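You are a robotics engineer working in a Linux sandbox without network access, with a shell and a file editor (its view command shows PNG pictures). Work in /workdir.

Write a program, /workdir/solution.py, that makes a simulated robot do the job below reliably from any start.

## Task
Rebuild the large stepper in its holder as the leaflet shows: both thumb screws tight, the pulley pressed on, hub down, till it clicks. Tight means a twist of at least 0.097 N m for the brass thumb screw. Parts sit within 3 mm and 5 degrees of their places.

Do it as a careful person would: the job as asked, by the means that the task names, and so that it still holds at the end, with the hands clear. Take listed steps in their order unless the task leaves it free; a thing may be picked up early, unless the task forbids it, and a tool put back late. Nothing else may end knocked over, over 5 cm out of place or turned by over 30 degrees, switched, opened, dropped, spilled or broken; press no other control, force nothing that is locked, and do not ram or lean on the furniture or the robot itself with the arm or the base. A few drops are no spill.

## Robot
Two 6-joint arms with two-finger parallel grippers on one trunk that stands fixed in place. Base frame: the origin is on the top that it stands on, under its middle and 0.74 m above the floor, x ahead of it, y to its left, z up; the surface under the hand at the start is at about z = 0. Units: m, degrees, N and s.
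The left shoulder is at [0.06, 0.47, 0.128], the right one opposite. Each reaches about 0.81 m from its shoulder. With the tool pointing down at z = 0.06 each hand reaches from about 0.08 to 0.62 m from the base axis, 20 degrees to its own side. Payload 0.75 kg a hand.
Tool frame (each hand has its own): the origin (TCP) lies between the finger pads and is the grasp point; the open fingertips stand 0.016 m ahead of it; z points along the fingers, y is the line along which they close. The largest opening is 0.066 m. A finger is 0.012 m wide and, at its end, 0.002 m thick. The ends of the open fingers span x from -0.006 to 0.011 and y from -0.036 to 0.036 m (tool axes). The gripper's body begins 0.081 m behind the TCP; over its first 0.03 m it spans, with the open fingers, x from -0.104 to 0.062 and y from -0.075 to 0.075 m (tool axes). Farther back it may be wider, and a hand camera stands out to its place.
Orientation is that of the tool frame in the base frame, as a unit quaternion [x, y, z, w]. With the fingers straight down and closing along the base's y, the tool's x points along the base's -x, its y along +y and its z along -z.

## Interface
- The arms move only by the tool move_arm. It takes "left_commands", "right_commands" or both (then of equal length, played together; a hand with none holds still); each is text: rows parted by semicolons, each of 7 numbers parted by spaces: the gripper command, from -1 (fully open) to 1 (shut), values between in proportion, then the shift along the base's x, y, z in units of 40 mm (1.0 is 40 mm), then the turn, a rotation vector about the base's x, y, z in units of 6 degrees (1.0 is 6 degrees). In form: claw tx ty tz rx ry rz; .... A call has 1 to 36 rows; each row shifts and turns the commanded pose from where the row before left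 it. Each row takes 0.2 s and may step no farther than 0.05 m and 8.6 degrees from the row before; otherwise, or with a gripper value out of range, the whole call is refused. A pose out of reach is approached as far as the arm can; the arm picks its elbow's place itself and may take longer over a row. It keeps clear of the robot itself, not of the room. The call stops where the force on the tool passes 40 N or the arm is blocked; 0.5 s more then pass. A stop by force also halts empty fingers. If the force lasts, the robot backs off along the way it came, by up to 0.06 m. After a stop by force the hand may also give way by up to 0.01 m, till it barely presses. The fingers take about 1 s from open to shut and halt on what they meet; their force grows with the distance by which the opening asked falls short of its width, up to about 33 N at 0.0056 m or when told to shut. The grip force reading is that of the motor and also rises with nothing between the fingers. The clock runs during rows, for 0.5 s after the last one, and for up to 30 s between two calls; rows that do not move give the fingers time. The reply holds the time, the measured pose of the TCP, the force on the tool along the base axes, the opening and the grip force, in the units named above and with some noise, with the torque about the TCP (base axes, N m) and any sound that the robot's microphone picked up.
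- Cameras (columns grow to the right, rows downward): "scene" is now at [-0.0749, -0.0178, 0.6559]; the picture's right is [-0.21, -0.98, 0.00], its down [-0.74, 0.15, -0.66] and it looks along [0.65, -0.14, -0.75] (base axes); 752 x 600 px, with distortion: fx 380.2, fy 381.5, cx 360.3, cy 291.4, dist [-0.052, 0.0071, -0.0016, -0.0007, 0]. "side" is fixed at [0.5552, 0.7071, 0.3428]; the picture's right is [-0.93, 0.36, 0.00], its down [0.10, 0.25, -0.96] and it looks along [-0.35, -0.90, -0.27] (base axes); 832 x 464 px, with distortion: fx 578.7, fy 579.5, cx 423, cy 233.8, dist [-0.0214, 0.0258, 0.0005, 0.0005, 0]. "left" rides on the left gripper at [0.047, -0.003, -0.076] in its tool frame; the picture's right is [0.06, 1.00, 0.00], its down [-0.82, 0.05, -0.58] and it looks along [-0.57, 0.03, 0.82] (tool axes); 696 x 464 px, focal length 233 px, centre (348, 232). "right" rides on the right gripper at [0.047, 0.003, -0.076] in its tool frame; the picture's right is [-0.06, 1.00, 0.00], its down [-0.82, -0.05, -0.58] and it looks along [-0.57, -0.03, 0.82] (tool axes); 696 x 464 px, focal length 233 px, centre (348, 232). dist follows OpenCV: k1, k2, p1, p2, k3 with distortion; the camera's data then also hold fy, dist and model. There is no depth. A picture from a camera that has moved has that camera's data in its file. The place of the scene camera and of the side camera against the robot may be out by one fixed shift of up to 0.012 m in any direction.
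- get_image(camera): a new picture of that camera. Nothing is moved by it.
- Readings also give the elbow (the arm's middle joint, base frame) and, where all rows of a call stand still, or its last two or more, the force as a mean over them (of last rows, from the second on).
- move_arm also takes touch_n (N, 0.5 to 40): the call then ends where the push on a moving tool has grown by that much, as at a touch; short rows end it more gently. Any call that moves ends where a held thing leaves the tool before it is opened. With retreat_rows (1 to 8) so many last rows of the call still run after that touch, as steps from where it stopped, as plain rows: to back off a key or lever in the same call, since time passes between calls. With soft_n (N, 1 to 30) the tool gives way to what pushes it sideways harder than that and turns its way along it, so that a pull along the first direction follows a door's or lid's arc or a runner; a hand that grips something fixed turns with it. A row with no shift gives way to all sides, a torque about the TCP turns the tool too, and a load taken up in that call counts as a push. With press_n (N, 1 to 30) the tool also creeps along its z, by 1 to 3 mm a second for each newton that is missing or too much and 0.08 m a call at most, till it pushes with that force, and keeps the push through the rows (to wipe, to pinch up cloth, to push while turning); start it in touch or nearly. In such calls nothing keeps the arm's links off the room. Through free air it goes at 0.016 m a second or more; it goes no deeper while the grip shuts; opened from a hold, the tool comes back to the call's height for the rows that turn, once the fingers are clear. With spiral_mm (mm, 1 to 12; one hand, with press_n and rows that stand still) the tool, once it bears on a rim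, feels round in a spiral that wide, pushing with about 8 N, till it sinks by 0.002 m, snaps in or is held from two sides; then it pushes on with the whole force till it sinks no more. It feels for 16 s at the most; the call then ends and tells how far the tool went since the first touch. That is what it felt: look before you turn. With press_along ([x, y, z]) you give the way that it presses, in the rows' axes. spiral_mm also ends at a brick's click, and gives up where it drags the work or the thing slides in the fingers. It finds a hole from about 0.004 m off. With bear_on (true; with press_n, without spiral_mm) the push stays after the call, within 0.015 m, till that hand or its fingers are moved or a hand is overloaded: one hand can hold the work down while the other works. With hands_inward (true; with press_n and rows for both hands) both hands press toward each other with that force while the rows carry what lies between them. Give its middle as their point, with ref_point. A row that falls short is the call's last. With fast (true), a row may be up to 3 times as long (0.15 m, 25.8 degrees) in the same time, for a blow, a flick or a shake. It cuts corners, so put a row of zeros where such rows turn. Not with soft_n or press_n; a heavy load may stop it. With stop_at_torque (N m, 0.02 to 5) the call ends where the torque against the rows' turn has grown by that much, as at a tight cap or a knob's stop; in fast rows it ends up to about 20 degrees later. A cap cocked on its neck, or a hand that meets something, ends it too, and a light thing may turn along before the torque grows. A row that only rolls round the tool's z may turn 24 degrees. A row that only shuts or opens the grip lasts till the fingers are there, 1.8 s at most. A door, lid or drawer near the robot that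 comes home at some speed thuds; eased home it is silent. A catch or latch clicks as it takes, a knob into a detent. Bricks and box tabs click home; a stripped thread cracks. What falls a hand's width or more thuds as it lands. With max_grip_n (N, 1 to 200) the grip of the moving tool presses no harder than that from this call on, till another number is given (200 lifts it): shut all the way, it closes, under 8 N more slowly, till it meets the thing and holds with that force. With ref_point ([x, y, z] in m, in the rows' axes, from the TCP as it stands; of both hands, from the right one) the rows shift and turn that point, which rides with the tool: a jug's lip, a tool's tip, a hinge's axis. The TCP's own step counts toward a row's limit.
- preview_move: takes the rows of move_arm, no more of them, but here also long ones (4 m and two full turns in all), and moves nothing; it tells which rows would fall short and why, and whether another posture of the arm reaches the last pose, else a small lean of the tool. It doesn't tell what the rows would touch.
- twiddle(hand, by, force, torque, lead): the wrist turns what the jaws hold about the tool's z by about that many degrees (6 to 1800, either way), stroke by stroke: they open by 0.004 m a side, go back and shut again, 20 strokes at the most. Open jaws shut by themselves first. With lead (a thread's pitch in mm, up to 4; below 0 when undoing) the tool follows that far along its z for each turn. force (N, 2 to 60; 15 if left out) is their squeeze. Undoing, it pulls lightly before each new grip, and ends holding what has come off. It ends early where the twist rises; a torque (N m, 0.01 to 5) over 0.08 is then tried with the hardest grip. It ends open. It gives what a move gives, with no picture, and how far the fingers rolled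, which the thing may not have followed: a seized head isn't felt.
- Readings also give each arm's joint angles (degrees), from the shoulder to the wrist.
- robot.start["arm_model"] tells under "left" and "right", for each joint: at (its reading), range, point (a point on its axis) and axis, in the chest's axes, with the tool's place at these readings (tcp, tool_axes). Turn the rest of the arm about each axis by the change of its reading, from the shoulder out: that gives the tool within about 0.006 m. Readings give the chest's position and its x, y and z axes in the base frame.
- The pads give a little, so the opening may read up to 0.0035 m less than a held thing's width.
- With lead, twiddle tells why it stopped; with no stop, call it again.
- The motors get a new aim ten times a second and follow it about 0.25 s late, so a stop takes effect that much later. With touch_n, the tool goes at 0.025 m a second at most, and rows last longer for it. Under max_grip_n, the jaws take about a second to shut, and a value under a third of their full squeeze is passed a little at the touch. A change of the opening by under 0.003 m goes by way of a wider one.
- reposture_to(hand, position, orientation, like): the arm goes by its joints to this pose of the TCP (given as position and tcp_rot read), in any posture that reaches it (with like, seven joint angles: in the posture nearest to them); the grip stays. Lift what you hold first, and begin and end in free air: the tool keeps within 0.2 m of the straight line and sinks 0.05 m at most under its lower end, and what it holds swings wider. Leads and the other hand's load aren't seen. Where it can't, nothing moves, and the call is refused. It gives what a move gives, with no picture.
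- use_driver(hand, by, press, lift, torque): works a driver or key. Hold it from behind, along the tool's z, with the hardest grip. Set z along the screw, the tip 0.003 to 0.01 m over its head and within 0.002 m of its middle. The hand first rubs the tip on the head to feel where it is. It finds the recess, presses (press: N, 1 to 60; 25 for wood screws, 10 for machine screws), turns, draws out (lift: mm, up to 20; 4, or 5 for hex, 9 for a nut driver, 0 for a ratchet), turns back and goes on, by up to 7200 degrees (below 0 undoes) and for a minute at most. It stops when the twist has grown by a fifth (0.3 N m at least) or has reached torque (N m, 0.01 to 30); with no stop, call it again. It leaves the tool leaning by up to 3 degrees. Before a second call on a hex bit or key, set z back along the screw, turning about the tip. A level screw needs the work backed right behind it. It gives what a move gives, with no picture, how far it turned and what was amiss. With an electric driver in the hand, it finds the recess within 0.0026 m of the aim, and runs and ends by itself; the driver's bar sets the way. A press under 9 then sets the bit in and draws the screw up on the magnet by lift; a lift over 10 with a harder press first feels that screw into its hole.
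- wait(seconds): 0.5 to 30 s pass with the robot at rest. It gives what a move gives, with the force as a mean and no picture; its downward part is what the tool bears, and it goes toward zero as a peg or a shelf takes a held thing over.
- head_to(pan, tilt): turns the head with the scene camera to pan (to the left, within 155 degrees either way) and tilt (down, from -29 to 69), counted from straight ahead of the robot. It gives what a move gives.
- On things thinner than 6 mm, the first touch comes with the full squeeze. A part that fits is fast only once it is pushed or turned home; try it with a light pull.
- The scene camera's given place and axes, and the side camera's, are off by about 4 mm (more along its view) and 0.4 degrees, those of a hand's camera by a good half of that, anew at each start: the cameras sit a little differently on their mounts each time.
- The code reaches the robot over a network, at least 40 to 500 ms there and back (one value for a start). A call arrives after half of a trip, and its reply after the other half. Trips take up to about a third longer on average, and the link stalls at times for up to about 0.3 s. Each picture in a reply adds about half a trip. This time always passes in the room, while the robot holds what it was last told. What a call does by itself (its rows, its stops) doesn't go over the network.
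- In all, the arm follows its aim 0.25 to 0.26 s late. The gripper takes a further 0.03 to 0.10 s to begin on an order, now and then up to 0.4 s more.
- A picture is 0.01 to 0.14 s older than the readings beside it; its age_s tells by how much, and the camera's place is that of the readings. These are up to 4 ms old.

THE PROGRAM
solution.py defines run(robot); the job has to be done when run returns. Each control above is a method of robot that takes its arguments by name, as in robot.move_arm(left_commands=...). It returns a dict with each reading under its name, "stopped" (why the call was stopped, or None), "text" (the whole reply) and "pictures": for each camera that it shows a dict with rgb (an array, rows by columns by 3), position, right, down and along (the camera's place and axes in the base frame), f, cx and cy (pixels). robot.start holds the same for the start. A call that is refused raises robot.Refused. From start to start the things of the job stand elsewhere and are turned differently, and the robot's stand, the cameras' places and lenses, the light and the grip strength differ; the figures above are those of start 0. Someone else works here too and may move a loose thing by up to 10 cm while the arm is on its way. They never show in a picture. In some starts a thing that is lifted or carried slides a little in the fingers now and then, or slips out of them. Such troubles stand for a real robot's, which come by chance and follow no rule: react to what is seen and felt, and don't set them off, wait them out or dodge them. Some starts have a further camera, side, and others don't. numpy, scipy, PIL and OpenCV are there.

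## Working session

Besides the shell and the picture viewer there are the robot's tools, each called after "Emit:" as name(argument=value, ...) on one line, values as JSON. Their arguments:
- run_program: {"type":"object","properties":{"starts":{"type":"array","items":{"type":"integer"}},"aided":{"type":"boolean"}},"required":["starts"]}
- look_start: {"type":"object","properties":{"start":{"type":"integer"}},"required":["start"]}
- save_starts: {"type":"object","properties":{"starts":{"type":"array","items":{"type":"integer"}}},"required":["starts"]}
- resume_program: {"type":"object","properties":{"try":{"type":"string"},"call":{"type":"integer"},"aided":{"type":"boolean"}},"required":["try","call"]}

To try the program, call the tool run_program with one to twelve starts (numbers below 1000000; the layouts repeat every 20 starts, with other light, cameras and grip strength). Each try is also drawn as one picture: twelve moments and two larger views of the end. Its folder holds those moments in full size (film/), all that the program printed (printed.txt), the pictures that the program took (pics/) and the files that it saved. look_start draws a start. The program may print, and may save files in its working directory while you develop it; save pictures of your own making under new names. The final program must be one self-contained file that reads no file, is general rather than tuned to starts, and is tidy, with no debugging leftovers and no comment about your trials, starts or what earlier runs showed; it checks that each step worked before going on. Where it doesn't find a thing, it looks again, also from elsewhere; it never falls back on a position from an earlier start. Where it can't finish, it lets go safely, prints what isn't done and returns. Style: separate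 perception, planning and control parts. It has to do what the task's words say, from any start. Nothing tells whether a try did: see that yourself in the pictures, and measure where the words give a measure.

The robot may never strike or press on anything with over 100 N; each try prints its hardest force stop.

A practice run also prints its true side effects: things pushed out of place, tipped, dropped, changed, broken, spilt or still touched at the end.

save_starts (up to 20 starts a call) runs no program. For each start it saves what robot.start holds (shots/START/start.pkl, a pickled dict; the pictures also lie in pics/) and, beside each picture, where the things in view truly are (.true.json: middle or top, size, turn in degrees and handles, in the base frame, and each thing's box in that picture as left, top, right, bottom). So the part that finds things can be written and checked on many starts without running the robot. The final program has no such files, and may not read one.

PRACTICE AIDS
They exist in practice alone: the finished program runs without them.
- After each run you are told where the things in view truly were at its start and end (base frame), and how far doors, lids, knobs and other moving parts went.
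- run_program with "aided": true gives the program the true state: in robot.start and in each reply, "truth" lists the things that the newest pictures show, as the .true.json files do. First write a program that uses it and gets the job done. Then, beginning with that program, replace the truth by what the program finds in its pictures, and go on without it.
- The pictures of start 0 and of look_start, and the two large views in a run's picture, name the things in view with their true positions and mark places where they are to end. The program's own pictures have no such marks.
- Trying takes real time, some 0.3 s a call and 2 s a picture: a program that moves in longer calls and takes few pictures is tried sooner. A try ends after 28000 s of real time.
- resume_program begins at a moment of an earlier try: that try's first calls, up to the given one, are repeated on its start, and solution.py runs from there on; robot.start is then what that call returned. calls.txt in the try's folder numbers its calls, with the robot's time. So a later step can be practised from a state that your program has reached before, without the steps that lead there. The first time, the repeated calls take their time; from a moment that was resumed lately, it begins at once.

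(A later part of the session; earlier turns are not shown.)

```bash
cd /workdir && cat src/g_planning.py src/h_control.py
```

```text
# =============================================================================
# Planning: which hand takes a part and how, and the ways between
# =============================================================================
TRAVEL_HEIGHT = 0.128       # above the upright screws and the finished motor
ARRIVAL = 18                # mm; how far above its first gate a part arrives
PAD_MIDDLE = 3.0            # mm; along the tool's x
STEEPEST = 57 * DEG         # the most that the tool is tilted
TWIST_OPENING = 25 * MM     # clear of a screw's head and of the shaft beside it
TRUNK = np.c_[circle(0.045, count=8)[0], np.full(8, 0.6)]


def tool_pose(heading, tilt):
    """The fingers point down, or by tilt towards the heading; the camera is then on the under side."""
    return turn(Z * heading) @ turn(Y * (np.pi - tilt))


def slant(T):
    """How far a tool pose is from pointing down."""
    return np.pi - tilt_of(T)


def raised(T, height):
    return pose(Z * height) @ T


@dataclass(eq=False)
class Grip:
    """A way to hold a part, in the part's frame."""
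    T: np.ndarray           # the tool's pose
    touch: np.ndarray       # the point between the fingertips
    width: float

    @property
    def approach_opening(self):
        return min(FULL_OPENING, self.width + 20 * MM)


def release_opening(width):
    return min(FULL_OPENING, width + 9 * MM)


def top_grip(kind, heading, tilt):
    """Takes an upright part with the fingertips as low as they may go."""
    T = tool_pose(heading, tilt)
    low, high = kind.grip
    tip = np.array([PAD_MIDDLE, 0, FINGERTIP])
    sag = carry(T, tip)[2] - carry(T, finger_section(0, 1, 0))[:, 2].min()
    touch = tip - Z * min(3.0, (high - low) / 3)
    return Grip(pose((Z * (low + sag - carry(T, tip)[2]) - carry(T, touch) * [1, 1, 0]) * MM) @ T, Z * low * MM, kind.width * MM)


def waist_grip(kind, heading, tilt):
    """Takes a part round its middle, however it lies."""
    pad = np.array([PAD_MIDDLE, 0, FINGERTIP - np.clip(kind.girth / 5, 3, 6)])
    return Grip(pose(Z * kind.waist * MM) @ tool_pose(heading, tilt) @ pose(-pad * MM), Z * kind.waist * MM, kind.girth * MM)


def end_grip(heading, side):
    """Takes a lying rotor by its bearings' outer faces, which stay free when it has rolled against something."""
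    middle, pad = Z * ROTOR_LENGTH / 2 * MM, np.array([PAD_MIDDLE, 0, FINGERTIP + 7])
    return Grip(pose(middle) @ tool_pose(heading, np.pi / 2) @ turn(Z * side * np.pi / 2) @ pose(-pad * MM), middle, ROTOR_LENGTH * MM)


def twist_grip(heading, tilt, roll, aside):
    """Takes a thumb screw's head, which then lies aside (mm) of the axis that the wrist rolls about."""
    low = SCREW.grip[0]
    T = pose(Z * (low + 3) * MM) @ tool_pose(heading, tilt) @ turn(Z * roll) @ pose(np.array([-aside, 0, 3 - FINGERTIP]) * MM)
    return Grip(T, Z * low * MM, SCREW.width * MM)


def grips(kind, T):
    """The ways to take a part that rests at T."""
    if is_upright(T):
        headings = (90, 270) if kind is REAR_CAP else range(0, 360, 90 if kind.symmetry else 20)    # never on the plug
        return [top_grip(kind, heading * DEG, tilt * DEG) for heading in headings for tilt in (-15, 0, 10, 20, 30, 38, 45)]
    headings = np.arctan2(T[2, 1], T[2, 0]) + np.arange(0, 360, 180 if tilt_of(T) < 135 * DEG else 30) * DEG
    found = [waist_grip(kind, heading, tilt * DEG) for heading in headings for tilt in range(-180, 180, 5)]
    if kind is ROTOR:
        found += [end_grip(heading * DEG, side) for heading in range(0, 360, 10) for side in (1, -1)]
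    return [grip for grip in found if slant(T @ grip.T) < STEEPEST]


@functools.lru_cache(maxsize=32)
def gripper_points(opening):
    """Points all over the fingers, and over the gripper's body up to the wrist, in the tool's frame."""
    fingers = np.vstack([finger_section(opening, side, back) for side in (1, -1) for back in (0, 6, 14, 24, 36, 50, 64)])
    across = np.linspace(-75, 75, 11)
    front = [(x, y, -81) for x in np.linspace(-104, 62, 12) for y in across]
    sides = [(x, y, z) for x in (-104, 62) for y in across for z in (-96, -111)]
    wrist = [(*point, z) for point in circle(45, count=8)[0] for z in (-150, -200)]
    return fingers * MM, np.array(front + sides + wrist) * MM


class Obstacles:
    """The table's things as outlines with heights, and the leaflet as a slope."""

    def __init__(self, bodies, leaflet):
        """bodies: the corners of each convex body, and how far they may be off."""
        self.leaflet = leaflet
        self.columns = [(ConvexHull(corners[:, :2]).equations, corners[:, 2].max(), doubt) for corners, doubt in bodies]
        self.boxes = np.array([np.r_[corners[:, :2].min(axis=0), corners.max(axis=0)] for corners, _ in bodies])

    def clearance(self, points, matters=0.03):
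        """How far the points keep from everything, up to the distance that matters."""
        low, high = points.min(axis=0) - matters, points.max(axis=0) + matters
        near = (self.boxes[:, :2] < high[:2]).all(axis=1) & (self.boxes[:, 2:] > low).all(axis=1)
        gaps = [np.maximum((points[:, :2] @ sides[:, :2].T + sides[:, 2]).max(axis=1) - doubt, points[:, 2] - top).min()
                for sides, top, doubt in itertools.compress(self.columns, near)]
        return min(gaps + [matters, self.leaflet.clearance(points).min()])


def strain(hand, T):
    """How near a pose brings the arm to its limits: 0 is easy, infinite is out of the question."""
    _, shoulder, elbow, forearm, pitch, roll = hand.angles_for(T) / DEG
    bend = elbow - hand.linkage.crank / DEG
    margins = np.array([(bend - 14) / 36, (shoulder + 24) / 10, (67 - shoulder) / 6, (80 - abs(forearm)) / 35,
                        (pitch - 15) / 20, (121 - pitch) / 8, (166 - abs(roll)) / 20])
    return np.inf if margins.min() < 0 else float((np.clip(1 - margins, 0, 1) ** 2).sum() * 3 + abs(roll) / 1200)


def crowding(obstacles, T, opening):
    """The same for how near the gripper comes to other things, and its body to the boards."""
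    fingers, body = (carry(T, group) for group in gripper_points(opening))
    fingers, body = obstacles.clearance(fingers) / MM, min(obstacles.clearance(body), body[:, 2].min() - BOARD_HEIGHT) / MM
    if fingers < 0.5 or body < 5:
        return np.inf
    return 2 * np.clip(1 - fingers / 8, 0, 1) ** 2 + 3 * np.clip(1 - body / 25, 0, 1) ** 2


def pose_cost(hand, T, rise, obstacles, opening):
    """The cost of coming down to a tool pose from rise above it."""
    cost = strain(hand, T) if slant(T) < STEEPEST else np.inf
    cost = cost if cost == np.inf else max(cost, strain(hand, raised(T, rise)))
    camera_over = T[2, 0] > 0.1
    return cost if cost == np.inf else cost + crowding(obstacles, T, opening) + slant(T) ** 2 + 0.25 * camera_over


def overhang(shape, T, tool):
    """How far a tool pose has to rise for the fingertips to be level with the top of a shape."""
    return carry(T, np.vstack(shape.skin))[:, 2].max() - carry(tool, gripper_points(0.0)[0])[:, 2].min()


@dataclass
class Plan:
    cost: float
    hand: Hand
    grip: Grip


def cheapest(options, cost=lambda option: option.cost):
    return min((option for option in options if cost(option) < np.inf), key=cost, default=None)


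class Planner:
    """Finds ways for one part, from where it rests to its seat or to a better place on the table."""
    DETOUR = 8.0        # the cost of handling it once more

    def __init__(self, hands, kind, seat, obstacles, places):
        self.hands, self.kind, self.seat, self.obstacles, self.places = hands, kind, seat, obstacles, places
        self.settings = {}

    def takings(self, T, options):
        """Every hand and grip that can take it from T, the easiest first."""
        plans = [Plan(pose_cost(hand, T @ grip.T, overhang(self.kind.shape, T, T @ grip.T) + 0.03, self.obstacles,
                                grip.approach_opening), hand, grip) for hand in self.hands for grip in options]
        return sorted((plan for plan in plans if plan.cost < np.inf), key=lambda plan: plan.cost)

    def setting(self, hand, hold, width):
        """The cost of setting it on its seat with the tool at hold in its frame, and its best turn there."""
        kind = self.kind
        options = [(pose_cost(hand, self.seat @ turn(Z * yaw) @ hold, (kind.gates[0] + ARRIVAL) * MM, self.obstacles,
                              release_opening(width)), yaw)
                   for yaw in np.arange(0, 360, 360 // kind.symmetry if kind.symmetry else 15) * DEG]
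        return min(options)

    def transfer(self, T):
        """The easiest way to take it from T straight to its seat, or None. Only a screw goes there from lying."""
        def total(plan):
            key = (plan.hand, *np.round(plan.grip.T[:3] if self.kind.symmetry else plan.grip.T[2:3], 3).ravel())
            if key not in self.settings:
                self.settings[key] = self.setting(plan.hand, plan.grip.T, plan.grip.width)[0]
            return Plan(plan.cost + self.settings[key], plan.hand, plan.grip)
        options = [grip for grip in grips(self.kind, T) if slant(grip.T) < STEEPEST] if is_upright(T) or self.kind is SCREW else []
        return cheapest(map(total, self.takings(T, options)))

    def outlook(self, T):
        """What is left to do once it rests at T."""
        if is_upright(T) or self.kind is SCREW:
            plan = self.transfer(T)
            return plan.cost if plan else np.inf
        plans = self.takings(T, [grip for grip in grips(self.kind, T) if slant(grip.T) < STEEPEST][1::2])
        return plans[0].cost + self.DETOUR if plans else np.inf

    def free_places(self, lying, count):
        """Places with room for it, near the seat but not too near, and apart from each other."""
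        radius = ((0.5 * self.kind.height if lying else 0.7 * self.kind.girth) + 14) * MM
        chosen = []
        for point, room in sorted(self.places, key=lambda place: np.linalg.norm(place[0] - self.seat[:3, 3])):
            if (room > radius and self.obstacles.clearance(point[None], 0.1) > radius
                    and all(np.linalg.norm(point - other) > 0.06 for other in chosen)):
                chosen.append(point)
        return chosen[:count]

    def puttings(self, hand, hold, width, lying):
        """The poses on the table that it can be given with this hold, each with its cost, the easiest first."""
        kind, options = self.kind, []
        by_ends = abs(hold[2, 1]) > 0.7
        heading = np.arctan2(hold[1, 2], hold[0, 2]) if by_ends else np.arctan2(-hold[0, 1], hold[1, 1])
        for tipped in (np.pi / 2, -np.pi / 2) if lying else (0.0,):
            rest = pose(X * np.sin(tipped) * (kind.waist - kind.height / 2) * MM) @ kind.rest(tipped) @ turn(-Z * heading)
            for point in self.free_places(lying, 12) if slant(rest @ hold) < STEEPEST else ():
                goals = [standing(*point, yaw * DEG) @ rest for yaw in range(0, 360, 30)]
                costs = [(pose_cost(hand, goal @ hold, 0.06, self.obstacles, release_opening(width)), goal) for goal in goals]
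                options += costs if lying else [min(costs, key=lambda option: option[0])]
        return sorted((option for option in options if option[0] < np.inf), key=lambda option: option[0])

    def putting(self, hand, hold, width, ways=(False, True)):
        """The best of those poses, upright if that can be done, with the cost of all that follows. Or None."""
        for lying in ways:
            if not (self.kind.symmetry if lying else self.kind is SCREW):
                options = self.puttings(hand, hold, width, lying)[:60 if lying else 5]
                best = cheapest([(cost + self.outlook(goal), goal) for cost, goal in options], lambda option: option[0])
                if best:
                    return best
        return None

    def relay(self, T):
        """The easiest way to take it from T to a place where it rests better, or None."""
        takings = self.takings(T, grips(self.kind, T))
        for lying in False, True:
            able = [plan for plan in takings if (slant(plan.grip.T) < STEEPEST) != lying]
            found = [(plan, self.putting(plan.hand, plan.grip.T, plan.grip.width, [lying])) for plan in able[:2 if lying else 8]]
            best = cheapest(Plan(plan.cost + putting[0], plan.hand, plan.grip) for plan, putting in found if putting)
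            if best:
                return best
        return None


def plan_twist(hands, screw, obstacles):
    """The hand that turns a screw, and its heading and tilt in the screw's frame: as upright as the reach allows."""
    options = []
    for hand, tilt in itertools.product(hands, np.arange(0, 16, 2) * DEG):
        heading = np.arctan2(*(screw.T[:3, 3] - hand.linkage.shoulder)[1::-1]) - yaw_of(screw.T)
        cost = pose_cost(hand, screw.T @ twist_grip(heading, tilt, 0.0, 0.0).T, 0.0, obstacles, TWIST_OPENING)
        options.append((cost + (tilt / (6 * DEG)) ** 2, hand, heading, tilt))
    return cheapest(options, lambda option: option[0])


def plan_viewpoint(hand, point, distance, obstacles, swings=range(-90, 91, 30)):
    """An easy tool pose with the point that far ahead of the fingers, and its cost."""
    bearing = np.arctan2(*(point - hand.linkage.shoulder)[1::-1])
    options = []
    for swung, tilt in itertools.product(np.array(swings) * DEG, np.array([0, 12, 24, 36, 46]) * DEG):
        T = pose(point) @ tool_pose(bearing + swung, tilt) @ pose((-0.02, 0, -distance))
        options.append((pose_cost(hand, T, 0.0, obstacles, FULL_OPENING) + 0.1 * swung ** 2, T))
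    return min(options, key=lambda option: option[0])[::-1]


def within_reach(linkage, T):
    """The pose, drawn level towards the shoulder if the arm would be stretched."""
    wrist = T[:3, 3] - T[:3, 2] * linkage.hand - linkage.shoulder
    farthest = np.sqrt(max((0.98 * (linkage.upper + linkage.fore)) ** 2 - wrist[2] ** 2, 0.01))
    level = wrist * [1, 1, 0]
    return pose(-unit(level) * max(0.0, np.linalg.norm(level) - farthest)) @ T


def plan_route(hand, goal, load):
    """Tool poses from over here to over the goal, above everything. load is points in the tool's frame."""
    start, linkage = hand.T, hand.linkage
    points = np.vstack([*gripper_points(hand.opening), *load])
    first, last = hand.angles, hand.angles_for(goal)
    wrists = [T[:3, 3] - T[:3, 2] * linkage.hand for T in (start, goal)]
    count = int(max(np.abs(last - first).max() / (10 * DEG), np.linalg.norm(wrists[1] - wrists[0]) / 0.04)) + 2
    route = []
    for share in np.linspace(0, 1, count):
        T = hand.pose_for(first + share * (last - first))
        T[:3, 3] = wrists[0] + share * (wrists[1] - wrists[0]) + T[:3, 2] * linkage.hand
        route.append(within_reach(linkage, raised(T, max(0.0, TRAVEL_HEIGHT - carry(T, points)[:, 2].min()))))
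    return route


# =============================================================================
# Control: moving a soft arm to where it is wanted
# =============================================================================
class Trouble(Exception):
    """A step didn't work."""


def claw_for(opening):
    return float(np.clip(1 - 2 * opening / FULL_OPENING, -1, 1))


class Slack:
    """A Kalman filter for how far the joints come to rest behind their aim."""
    AIM, CENTRE, FRICTION, SAG = (slice(k, k + 6) for k in (0, 6, 12, 18))
    GIVE = np.array([0, 2.2, 1.6, 3.3, 3.3, 0]) * DEG       # for each kg of load and m of lever

    def __init__(self, linkage):
        self.linkage, self.load = linkage, 0.0
        self.state = np.r_[np.zeros(12), 0.25, 0.68, 0.4, 0.09, 0.08, 0.25, 0, 1.9, 1.5, 1.8, 1.8, 0] * DEG
        self.P = np.diag(np.r_[np.zeros(6), np.full(6, 0.08), 0.04, 0.1, 0.06, 0.03, 0.03, 0.04, 0, 0.3, 0.4, 0.8, 0.8, 0] * DEG) ** 2

    def terms(self, angles, heading):
        """The lag as a matrix on the state, and the part of it that the load adds."""
        axes, jacobian = self.linkage.forward(angles)[:3, :3], self.linkage.jacobian(angles)
        lever = axes[2] @ jacobian[:3]
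        by_aim = -np.linalg.pinv(jacobian, 1e-3) @ np.block([[axes.T, np.zeros((3, 3))], [np.zeros((3, 3)), np.eye(3)]])
        return np.hstack([by_aim, np.eye(6), np.diag(heading), np.diag(lever)]), self.load * self.GIVE * lever

    def lag(self, angles, heading):
        """heading: the way that each joint turned last, or zero for one that is to stay without creeping."""
        matrix, by_load = self.terms(angles, heading)
        return matrix @ self.state + by_load

    def doubt_aim(self):
        self.P[self.AIM], self.P[:, self.AIM] = 0, 0
        self.P[self.AIM, self.AIM] = spread((4, 4, 8), 1)

    def drift(self, amount):
        self.P[self.AIM, self.AIM] += spread(0.03, 0.01)
        self.P[self.CENTRE, self.CENTRE] += np.eye(6) * amount ** 2

    def learn(self, angles, heading, lag, moved):
        """Takes in the lag of the joints that moved. Gives how far the robot's aim lies from the one kept here."""
        matrix, by_load = self.terms(angles, heading)
        matrix, surprise = matrix[moved], (lag - by_load - matrix @ self.state)[moved]
        noise = matrix[:, self.AIM] @ spread(0.8, 0.08) @ matrix[:, self.AIM].T + np.eye(len(matrix)) * (0.08 * DEG) ** 2
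        expected = matrix @ self.P @ matrix.T + noise
        expected *= max(1.0, surprise @ np.linalg.solve(expected, surprise) / 16)
        gain = self.P @ matrix.T @ np.linalg.inv(expected)
        self.state += gain @ surprise
        self.P -= gain @ matrix @ self.P
        offset, self.state[self.AIM] = self.state[self.AIM].copy(), 0
        return offset


class Arm:
    """Drives one hand. Rows are steps from the robot's last aim, so that aim is kept here."""
    MOST_ROWS = 36
    GRID = 0.1 * MM         # the robot keeps its aim to this
    DEAD = 0.05 * DEG       # a joint is left alone for less than this
    STICKY = np.array([0.25, 0.1, 0.25, 0, 0, 0]) * DEG     # and a large one for less than this, if others can make up
    CARE = 1 / np.r_[0.3 * MM, 0.3 * MM, 2 * MM, 0.7 * DEG, 0.7 * DEG, 0.3 * DEG]

    def __init__(self, robot, hand):
        self.robot, self.hand, self.linkage = robot, hand, hand.linkage
        self.claw = -1.0
        self.slack = Slack(self.linkage)
        self.reply, self.heard = robot.start, ""
        self.guess_aim()

    def reading(self, what):
        return np.asarray(self.reply[f"{self.hand.name}_{what}"])

    def guess_aim(self):
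        self.aim = self.linkage.forward(self.hand.angles + self.slack.lag(self.hand.angles, np.zeros(6)))
        self.slack.doubt_aim()

    def note(self, reply):
        self.reply = reply
        self.heard += " ".join(line for line in reply["text"].splitlines() if line.startswith("heard"))
        self.hand.note_reading(read_pose(reply, self.hand.name))
        self.hand.opening = float(self.reading("opening"))
        return reply

    def send(self, aims, still=0):
        """Plays aims as rows, as many as each needs, and then rows that stand still."""
        rows = []
        for aim in aims:
            start = self.aim
            count = int(max(np.linalg.norm((aim - start)[:3, 3]) / 0.048,
                            np.linalg.norm(rotation_vector(aim @ inverse(start))) / (8.4 * DEG))) + 1
            for share in np.arange(1, count + 1) / count:
                goal = blend(start, aim, share)
                shift = np.round((goal - self.aim)[:3, 3] / self.GRID) * self.GRID
                rows.append(np.r_[shift / 0.04, rotation_vector(goal @ inverse(self.aim)) / (6 * DEG)])
                self.aim = pose(self.aim[:3, 3] + shift, goal[:3, :3])
        self.play(rows + [np.zeros(6)] * still)

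    def play(self, rows, **options):
        for part in np.array_split(rows, (len(rows) - 1) // self.MOST_ROWS + 1):
            text = "; ".join(" ".join(f"{value:.5f}" for value in (self.claw, *row)) for row in part)
            if self.note(self.robot.move_arm(**{self.hand.name + "_commands": text}, **options))["stopped"]:
                self.guess_aim()
                raise Trouble(f"the {self.hand.name} arm was stopped: {self.reply['stopped']}")

    def follow_angles(self, targets, still=1, free=True):
        """Takes the joints through angles, aiming past each by its slack. free: nothing is being touched."""
        start = passed = self.hand.angles
        heading, stretch, doubled, aims = np.zeros(6), np.zeros(6), np.zeros(6, bool), []
        for target in targets:
            step = np.where(np.abs(target - passed) > self.DEAD, target - passed, 0)
            back = step * heading < 0
            stretch, doubled = np.where(back, 0, stretch) + np.abs(step), doubled | back
            heading, passed = np.where(step, np.sign(step), heading), passed + step
            aims.append(self.linkage.forward(passed + self.slack.lag(passed, heading)))
        self.send(aims, still)
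        self.slack.drift(0.02 * DEG + 0.002 * np.linalg.norm(self.hand.angles - start))
        moved = stretch > np.where(doubled, 2.0, 0.4) * DEG
        if free and moved.any():
            offset = self.slack.learn(self.hand.angles, heading, self.linkage.solve(self.aim) - self.hand.angles, moved)
            self.aim = pose(offset[:3]) @ self.aim @ turn(offset[3:])

    def paced(self, corners, step):
        """Joint angles along straight lines through true poses, at most step apart and closer at the ends."""
        lengths = [max(np.linalg.norm((B - A)[:3, 3]) / step, np.linalg.norm(rotation_vector(B @ inverse(A))) / (7.5 * DEG), 1e-6)
                   for A, B in zip(corners, corners[1:])]
        marks = np.r_[0, np.cumsum(lengths)]
        paces = np.ones(int(np.ceil(marks[-1])))
        if len(paces) > 2 and step > 5 * MM:
            paces = np.r_[0.4, paces[1:], 0.5, 0.25]
        places = np.interp(np.cumsum(paces) / paces.sum() * marks[-1], marks, np.arange(len(corners)))
        numbers = np.minimum(places.astype(int), len(corners) - 2)
        return [self.hand.angles_for(blend(corners[k], corners[k + 1], place - k)) for k, place in zip(numbers, places)]

    def travel(self, goal, load=()):
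        """Up, across and down, with a pause before each change of way so that the joints catch up."""
        route = plan_route(self.hand, goal, load)
        up, across = self.paced([self.hand.T, route[0]], 0.025), self.paced(route, 0.04)
        self.follow_angles(up + across + across[-1:] * 2 + self.paced([route[-1], goal], 0.025), still=2)

    def move(self, goal, step=0.01, **options):
        self.follow_angles(self.paced([self.hand.T, goal], step), **options)

    def bring(self, work, goal, step=0.008, **options):
        """Brings work, a frame that rides with the tool, to the goal. The wrist makes up for joints that stay."""
        hand = self.hand
        riding = inverse(hand.T) @ work
        target = hand.angles_for(goal @ inverse(riding))
        stays = np.abs(target - hand.angles) < self.STICKY
        motion = self.CARE[:, None] * (adjoint(inverse(riding)) @ self.linkage.jacobian(target))
        target[~stays] += np.linalg.lstsq(motion[:, ~stays], motion[:, stays] @ (target - hand.angles)[stays], rcond=None)[0]
        target[stays] = hand.angles[stays]
        self.move(hand.pose_for(target), step, **options)

    def relax(self):
        """Stays where it is and stops pushing."""
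        self.follow_angles([self.hand.angles], still=0)

    def set_opening(self, opening, squeeze=200):
        self.claw = claw_for(opening)
        self.play([np.zeros(6)], max_grip_n=squeeze)

    def roll(self, angle, pace=23 * DEG, still=0):
        """Turns the last joint alone."""
        count = int(np.ceil(abs(angle) / pace))
        self.play([np.r_[0, 0, 0, self.aim[:3, 2] * angle / count / (6 * DEG)]] * count + [np.zeros(6)] * still)
        self.aim = self.aim @ turn(Z * angle)

    def twist(self, readings=1):
        """The torque that the wrist keeps up about the tool's axis, N m, as a mean of so many readings."""
        torques = [self.reading("wrist_torque")]
        for _ in range(readings - 1):
            self.play([np.zeros(6)])
            torques.append(self.reading("wrist_torque"))
        return -float(np.mean(torques, axis=0) @ self.hand.T[:3, 2])
```

```bash
cd /workdir && sed -n 1,290p src/j_job.py
```

```text
# =============================================================================
# The job, part 1: getting about, finding the parts and handling them
# =============================================================================
class Bench:
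    """The robot at its table, with all that it believes about the things there."""

    def __init__(self, robot):
        self.robot, self.belief = robot, Belief()
        self.hands = [Hand(self.belief, name, robot.start) for name in ("left", "right")]
        self.arms = {hand: Arm(robot, hand) for hand in self.hands}
        self.things = [Thing(self.belief, kind)
                       for kind in (HOLDER, REAR_CAP, STATOR, ROTOR, FRONT_CAP, SCREW, SCREW, PULLEY)]
        self.holder, self.rear, self.stator, self.rotor, self.front, *self.screws, self.pulley = self.things
        self.eyes = Eyes(robot, self.belief, self.things)
        self.survey = Survey(robot, self.belief, self.things)
        self.parked, self.calibrated, self.sleeves = set(), set(), []
        self.motor_checked = False
        self.in_work = None     # the part last reached for
        for hand in self.hands:
            self.eyes.calibrate_mount(View(robot.start["pictures"][hand.name]), hand)

    # ---- where the parts belong ----
    def built(self):
        """The holder and what sits in it, from the top down."""
        return [thing for thing in self.things[::-1] if thing.seated] + [self.holder]

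    def guide(self, thing):
        return {REAR_CAP: self.holder, STATOR: self.rear, ROTOR: self.stator, FRONT_CAP: self.stator,
                SCREW: self.front, PULLEY: self.rotor}[thing.kind]

    def seat(self, thing, guide=None):
        guide = guide or self.guide(thing)
        while guide is not self.holder and not guide.seated:
            guide = self.guide(guide)
        across = SCREW_HOLES[self.screws.index(thing)] if thing.kind is SCREW else (0, 0)
        return guide.T @ pose(np.r_[across, thing.kind.seat - guide.kind.seat] * MM)

    def height(self, thing):
        """How far a part stands above its seat, in mm."""
        return (inverse(self.seat(thing)) @ thing.T)[2, 3] / MM

    def over_motor(self, thing):
        """Whether any of a part is over the holder's frame."""
        return np.abs(carry(inverse(self.holder.T) @ thing.T, np.vstack(thing.shape.skin))[:, :2]).max(axis=1).min() < 45 * MM

    def shake(self):
        """Allows that a touch has moved what is built."""
        for thing in self.built():
            thing.loosen(*{HOLDER: (0.15, 0.1), REAR_CAP: (1, 0.2), FRONT_CAP: (1, 1)}.get(thing.kind, (0, 0.3)))

    # ---- getting about ----
    def held_by(self, hand):
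        return [thing for thing in self.things if thing.parent is hand]

    def obstacles(self, but=None):
        bodies = [(carry(thing.T, corners), 0.0 if thing.identified else 4 * MM)
                  for thing in self.things if thing.found and thing is not but and not thing.held for corners in thing.shape.skin]
        fixed = [carry(T, SLEEVE.skin[0]) for T in self.sleeves] + self.survey.clutter + [TRUNK]
        return Obstacles(bodies + [(corners, 0.0) for corners in fixed], self.survey.leaflet)

    def planner(self, thing):
        return Planner(self.hands, thing.kind, self.seat(thing), self.obstacles(but=thing), self.survey.places)

    def travel(self, hand, goal):
        self.parked.discard(hand)
        self.arms[hand].travel(goal, [carry(inverse(hand.T) @ thing.T, np.vstack(thing.shape.skin)) for thing in self.held_by(hand)])

    def park(self, but=None):
        for hand in self.hands:
            if hand is not but and hand not in self.parked:
                side = np.sign(hand.linkage.shoulder[1])
                self.travel(hand, pose((0.33, 0.30 * side, 0.25)) @ tool_pose(-side * 30 * DEG, 0))
                self.parked.add(hand)

    def call_on(self, hand):
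        """Clears the other hand away. A hand's first looks, and the first after a trouble, are at the motor."""
        self.park(but=hand)
        if hand not in self.calibrated or not self.motor_checked:
            self.check_motor(hand)
        return self.arms[hand]

    def nearest_hand(self, point):
        return min(self.hands, key=lambda hand: np.linalg.norm(point - hand.linkage.shoulder))

    # ---- looking ----
    def view(self, hand, point, distance, swings=range(-90, 91, 30)):
        """Takes a hand's camera to where it sees a point. Gives whether it could."""
        goal, cost = plan_viewpoint(hand, point, distance + 0.08 * len(self.held_by(hand)), self.obstacles(), swings)
        if cost == np.inf:
            return False
        if not self.held_by(hand):
            self.arms[hand].claw = claw_for(FULL_OPENING)
        self.travel(hand, goal)
        return True

    def watch(self, hand, things):
        """A look that has to show the first of the things. Gives those that it shows."""
        seen = self.eyes.look(hand, things)
        if things[0] not in seen:
            raise Trouble(f"the {things[0].kind.name} isn't where it should be")
        return seen

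    def find(self, thing):
        """Looks over the table from the head, and then with each hand from several places, till the thing shows."""
        self.park()
        for pan in 0, 20, -20:
            if not thing.found:
                self.survey.from_head(pan)
        for x, y in itertools.product((0.27, 0.48), (0.05, -0.05, 0.25, -0.25)) if self.survey.leaflet else ():
            point = np.array([x, y, 0.0])
            hand = self.nearest_hand(point)
            if not thing.found:
                self.park(but=hand)
                if self.view(hand, point, 0.2):
                    self.survey.from_hand(self.eyes.picture(hand), hand)
        if not thing.found:
            self.survey.refuted.clear()
            raise Trouble(f"the {thing.kind.name} isn't to be seen")

    def inspect(self, hand, thing):
        """Makes sure from close by of a thing that was seen from afar."""
        point = thing.middle
        point[2] = max(carry(thing.T, Z * 0.7 * thing.kind.height * MM)[2], BOARD_HEIGHT + 0.7 * thing.kind.height * MM)
        for swings, margin in ((-30, 0, 30), 0.02), ((60, 90), 0.015), ((-60, -90), 0.0):
            if self.view(hand, point, 0.075, swings) and self.eyes.identify(hand, thing, margin):
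                return self.eyes.assume_level(thing)
        self.survey.refute(thing)
        raise Trouble(f"the {thing.kind.name} isn't where it was seen")

    def check_motor(self, hand):
        """Looks at what is built from several sides, which also shows the arm's errors."""
        built, seen = self.built(), set()
        middle = carry(self.holder.T, Z * MM * max(thing.kind.seat + thing.kind.height for thing in built) / 2)
        for swings, distance in ((-60, -45, -30), 0.15), ((30, 45, 60), 0.12), ((-15, 0, 15), 0.10):
            if self.view(hand, middle, distance, swings):
                seen.update(self.eyes.look(hand, built[::-1]))
            missing = [] if self.held_by(hand) else [
                thing for k, thing in enumerate(built[:-1])
                if thing not in seen and (thing.kind is SCREW or not seen.intersection(built[:k]))]
            if hand in self.calibrated and self.holder in seen and not missing:
                break
        if self.holder not in seen:
            self.holder.lose()
            raise Trouble("the holder isn't where it was seen")
        self.holder.identified = self.motor_checked = True
        self.calibrated.add(hand)
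        for thing in missing:
            self.doubt(thing)
        if missing:
            raise Trouble(f"the {missing[0].kind.name} has left its place")

    def doubt(self, thing):
        """A part is no longer known to be where it was. Over the motor it is looked for there first."""
        if not self.over_motor(thing):
            return thing.lose()
        T = self.seat(thing) @ turn(Z * yaw_of(inverse(self.seat(thing)) @ thing.T)) if thing.held else thing.T
        thing.set_loose(T, spread((4, 4, 8), 6))

    # ---- taking and leaving ----
    def align(self, hand, work, goal, watched, across, along, enough=lambda: False):
        """Brings the frame work() to goal(), looks and corrects till it is within so many mm."""
        for _ in range(3):
            if enough():
                return
            self.arms[hand].bring(work(), goal())
            self.watch(hand, watched)
            error = to_twist(inverse(goal()) @ work())
            if np.linalg.norm(error[:2]) + abs(error[5]) * 15 * MM < across * MM and abs(error[2]) < along * MM:
                return

    def align_grip(self, hand, thing, grip, above, watched, across, along):
        touch = pose(grip.touch, thing.T[:3, :3].T)
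        self.align(hand, lambda: hand.T @ inverse(grip.T) @ touch, lambda: raised(thing.T @ touch, above),
                   [thing, *watched], across, along)

    def reach_for(self, hand, thing, grip, opening, watched=()):
        """Comes down on a thing from above till it lies between the open fingers."""
        above = overhang(thing.shape, thing.T, thing.T @ grip.T) + 5 * MM
        self.arms[hand].claw = claw_for(opening)
        self.travel(hand, raised(thing.T @ grip.T, above + 0.015))
        self.watch(hand, [thing, *watched])
        self.align_grip(hand, thing, grip, above, watched, 2.2, 4)
        self.align_grip(hand, thing, grip, 0.0, watched, 1.6, 1.5)

    def pick(self, thing, plan):
        hand, arm, kind = plan.hand, self.call_on(plan.hand), thing.kind
        self.in_work = thing
        self.reach_for(hand, thing, plan.grip, plan.grip.approach_opening)
        arm.set_opening(0)
        if abs(hand.opening - plan.grip.width + MM) > 4 * MM:
            raise Trouble(f"the fingers missed the {kind.name}")
        if thing.shape is SLEEVED_SCREW:
            self.sleeves.append(thing.T)
            thing.shape = kind.shape
        rest, touch = thing.T, carry(inverse(hand.T) @ thing.T, plan.grip.touch)
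        thing.attach(hand, spread(1.2, 1.5))
        arm.slack.load, arm.heard = kind.mass, ""
        arm.move(raised(hand.T, (45 if kind is SCREW else 25) * MM), 0.008)
        thing.loosen(1, 2)
        self.check_hold(hand, thing)
        if kind is not SCREW and carry(hand.T, touch)[2] - carry(thing.T, plan.grip.touch)[2] > 5 * MM:
            self.set_down(hand, thing, rest)
            raise Trouble(f"the {kind.name} has slid in the fingers")

    def check_hold(self, hand, thing, others=()):
        if hand.opening < 3 * MM:
            raise Trouble(f"the {thing.kind.name} has left the fingers")
        thing.loosen(0.2, 0.3)
        return self.watch(hand, [thing, *others])

    def let_go(self, hand, thing):
        """Opens the fingers and draws them clear of a thing."""
        arm = self.arms[hand]
        arm.slack.load = 0.0
        arm.relax()
        arm.set_opening(release_opening(hand.opening + MM))
        arm.move(raised(hand.T, overhang(thing.shape, thing.T, hand.T) + 0.02), 0.008)

    def set_down(self, hand, thing, goal):
        self.arms[hand].bring(thing.T, raised(goal, -4 * MM), 0.003, free=False)
        thing.attach(None, spread(2, 3))
        self.let_go(hand, thing)
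        self.watch(hand, [thing])
        self.eyes.assume_level(thing)

    def put_down(self, hand, thing):
        """Leaves a held part where it can be taken again: on the table, or a screw in its sleeve."""
        putting = self.planner(thing).putting(hand, inverse(thing.T) @ hand.T, hand.opening)
        if putting:
            goal, rim = putting[1], 0.0
        elif thing.kind is SCREW and self.sleeves:
            sleeve = self.sleeves.pop()
            goal, rim = standing(*sleeve[:3, 3], yaw_of(thing.T)), 34 * MM
        else:
            raise Trouble(f"there is no place to put the {thing.kind.name}")
        self.travel(hand, raised(goal, rim + 0.025) @ inverse(thing.T) @ hand.T)
        self.check_hold(hand, thing)
        self.align(hand, lambda: thing.T, lambda: raised(goal, rim + 0.008), [thing], 1.0 if rim else 3, 3)
        self.set_down(hand, thing, goal)

    def make_sure_of(self, thing):
        if not thing.found:
            self.find(thing)
        if not thing.identified:
            plan = self.planner(thing).transfer(thing.T)
            hand = plan.hand if plan else self.nearest_hand(thing.middle)
            self.call_on(hand)
            self.inspect(hand, thing)

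    def shift(self, thing):
        """Moves a part to a better place on the table, and stands it up if that can be done."""
        if not thing.held:
            self.make_sure_of(thing)
            plan = self.planner(thing).relay(thing.T)
            if plan is None:
                raise Trouble(f"no hand can take the {thing.kind.name}")
            self.pick(thing, plan)
        self.put_down(thing.parent, thing)

    def recover(self):
        """Draws the hands back, with what they still hold, and looks over the table anew."""
        for hand, arm in self.arms.items():
            for thing in self.held_by(hand):
                thing.loosen(2, 3)
                if hand.opening < 3 * MM:
                    self.doubt(thing)
                    self.in_work = None
            if not self.held_by(hand):
                arm.slack.load = 0.0
                if arm.claw > 0.99:
                    arm.set_opening(release_opening(hand.opening + 0.005))
            if hand not in self.parked:
                arm.move(raised(hand.T, 0.04), 0.006)
        if self.in_work and self.in_work.found and not self.in_work.parent:
            self.doubt(self.in_work)
        self.in_work, self.motor_checked = None, False
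        self.park()
        self.survey.from_head(0)


# =============================================================================
# The job, part 2: building the motor
# =============================================================================
class Job(Bench):
    TRIES = 6                   # at each step
    PECKS = 8                   # at each gate
    PITCH = 0.8                 # mm, of a thumb screw
    RUN_DOWN = 2240 * DEG       # takes a screw that rests on its thread just down to the cap
```

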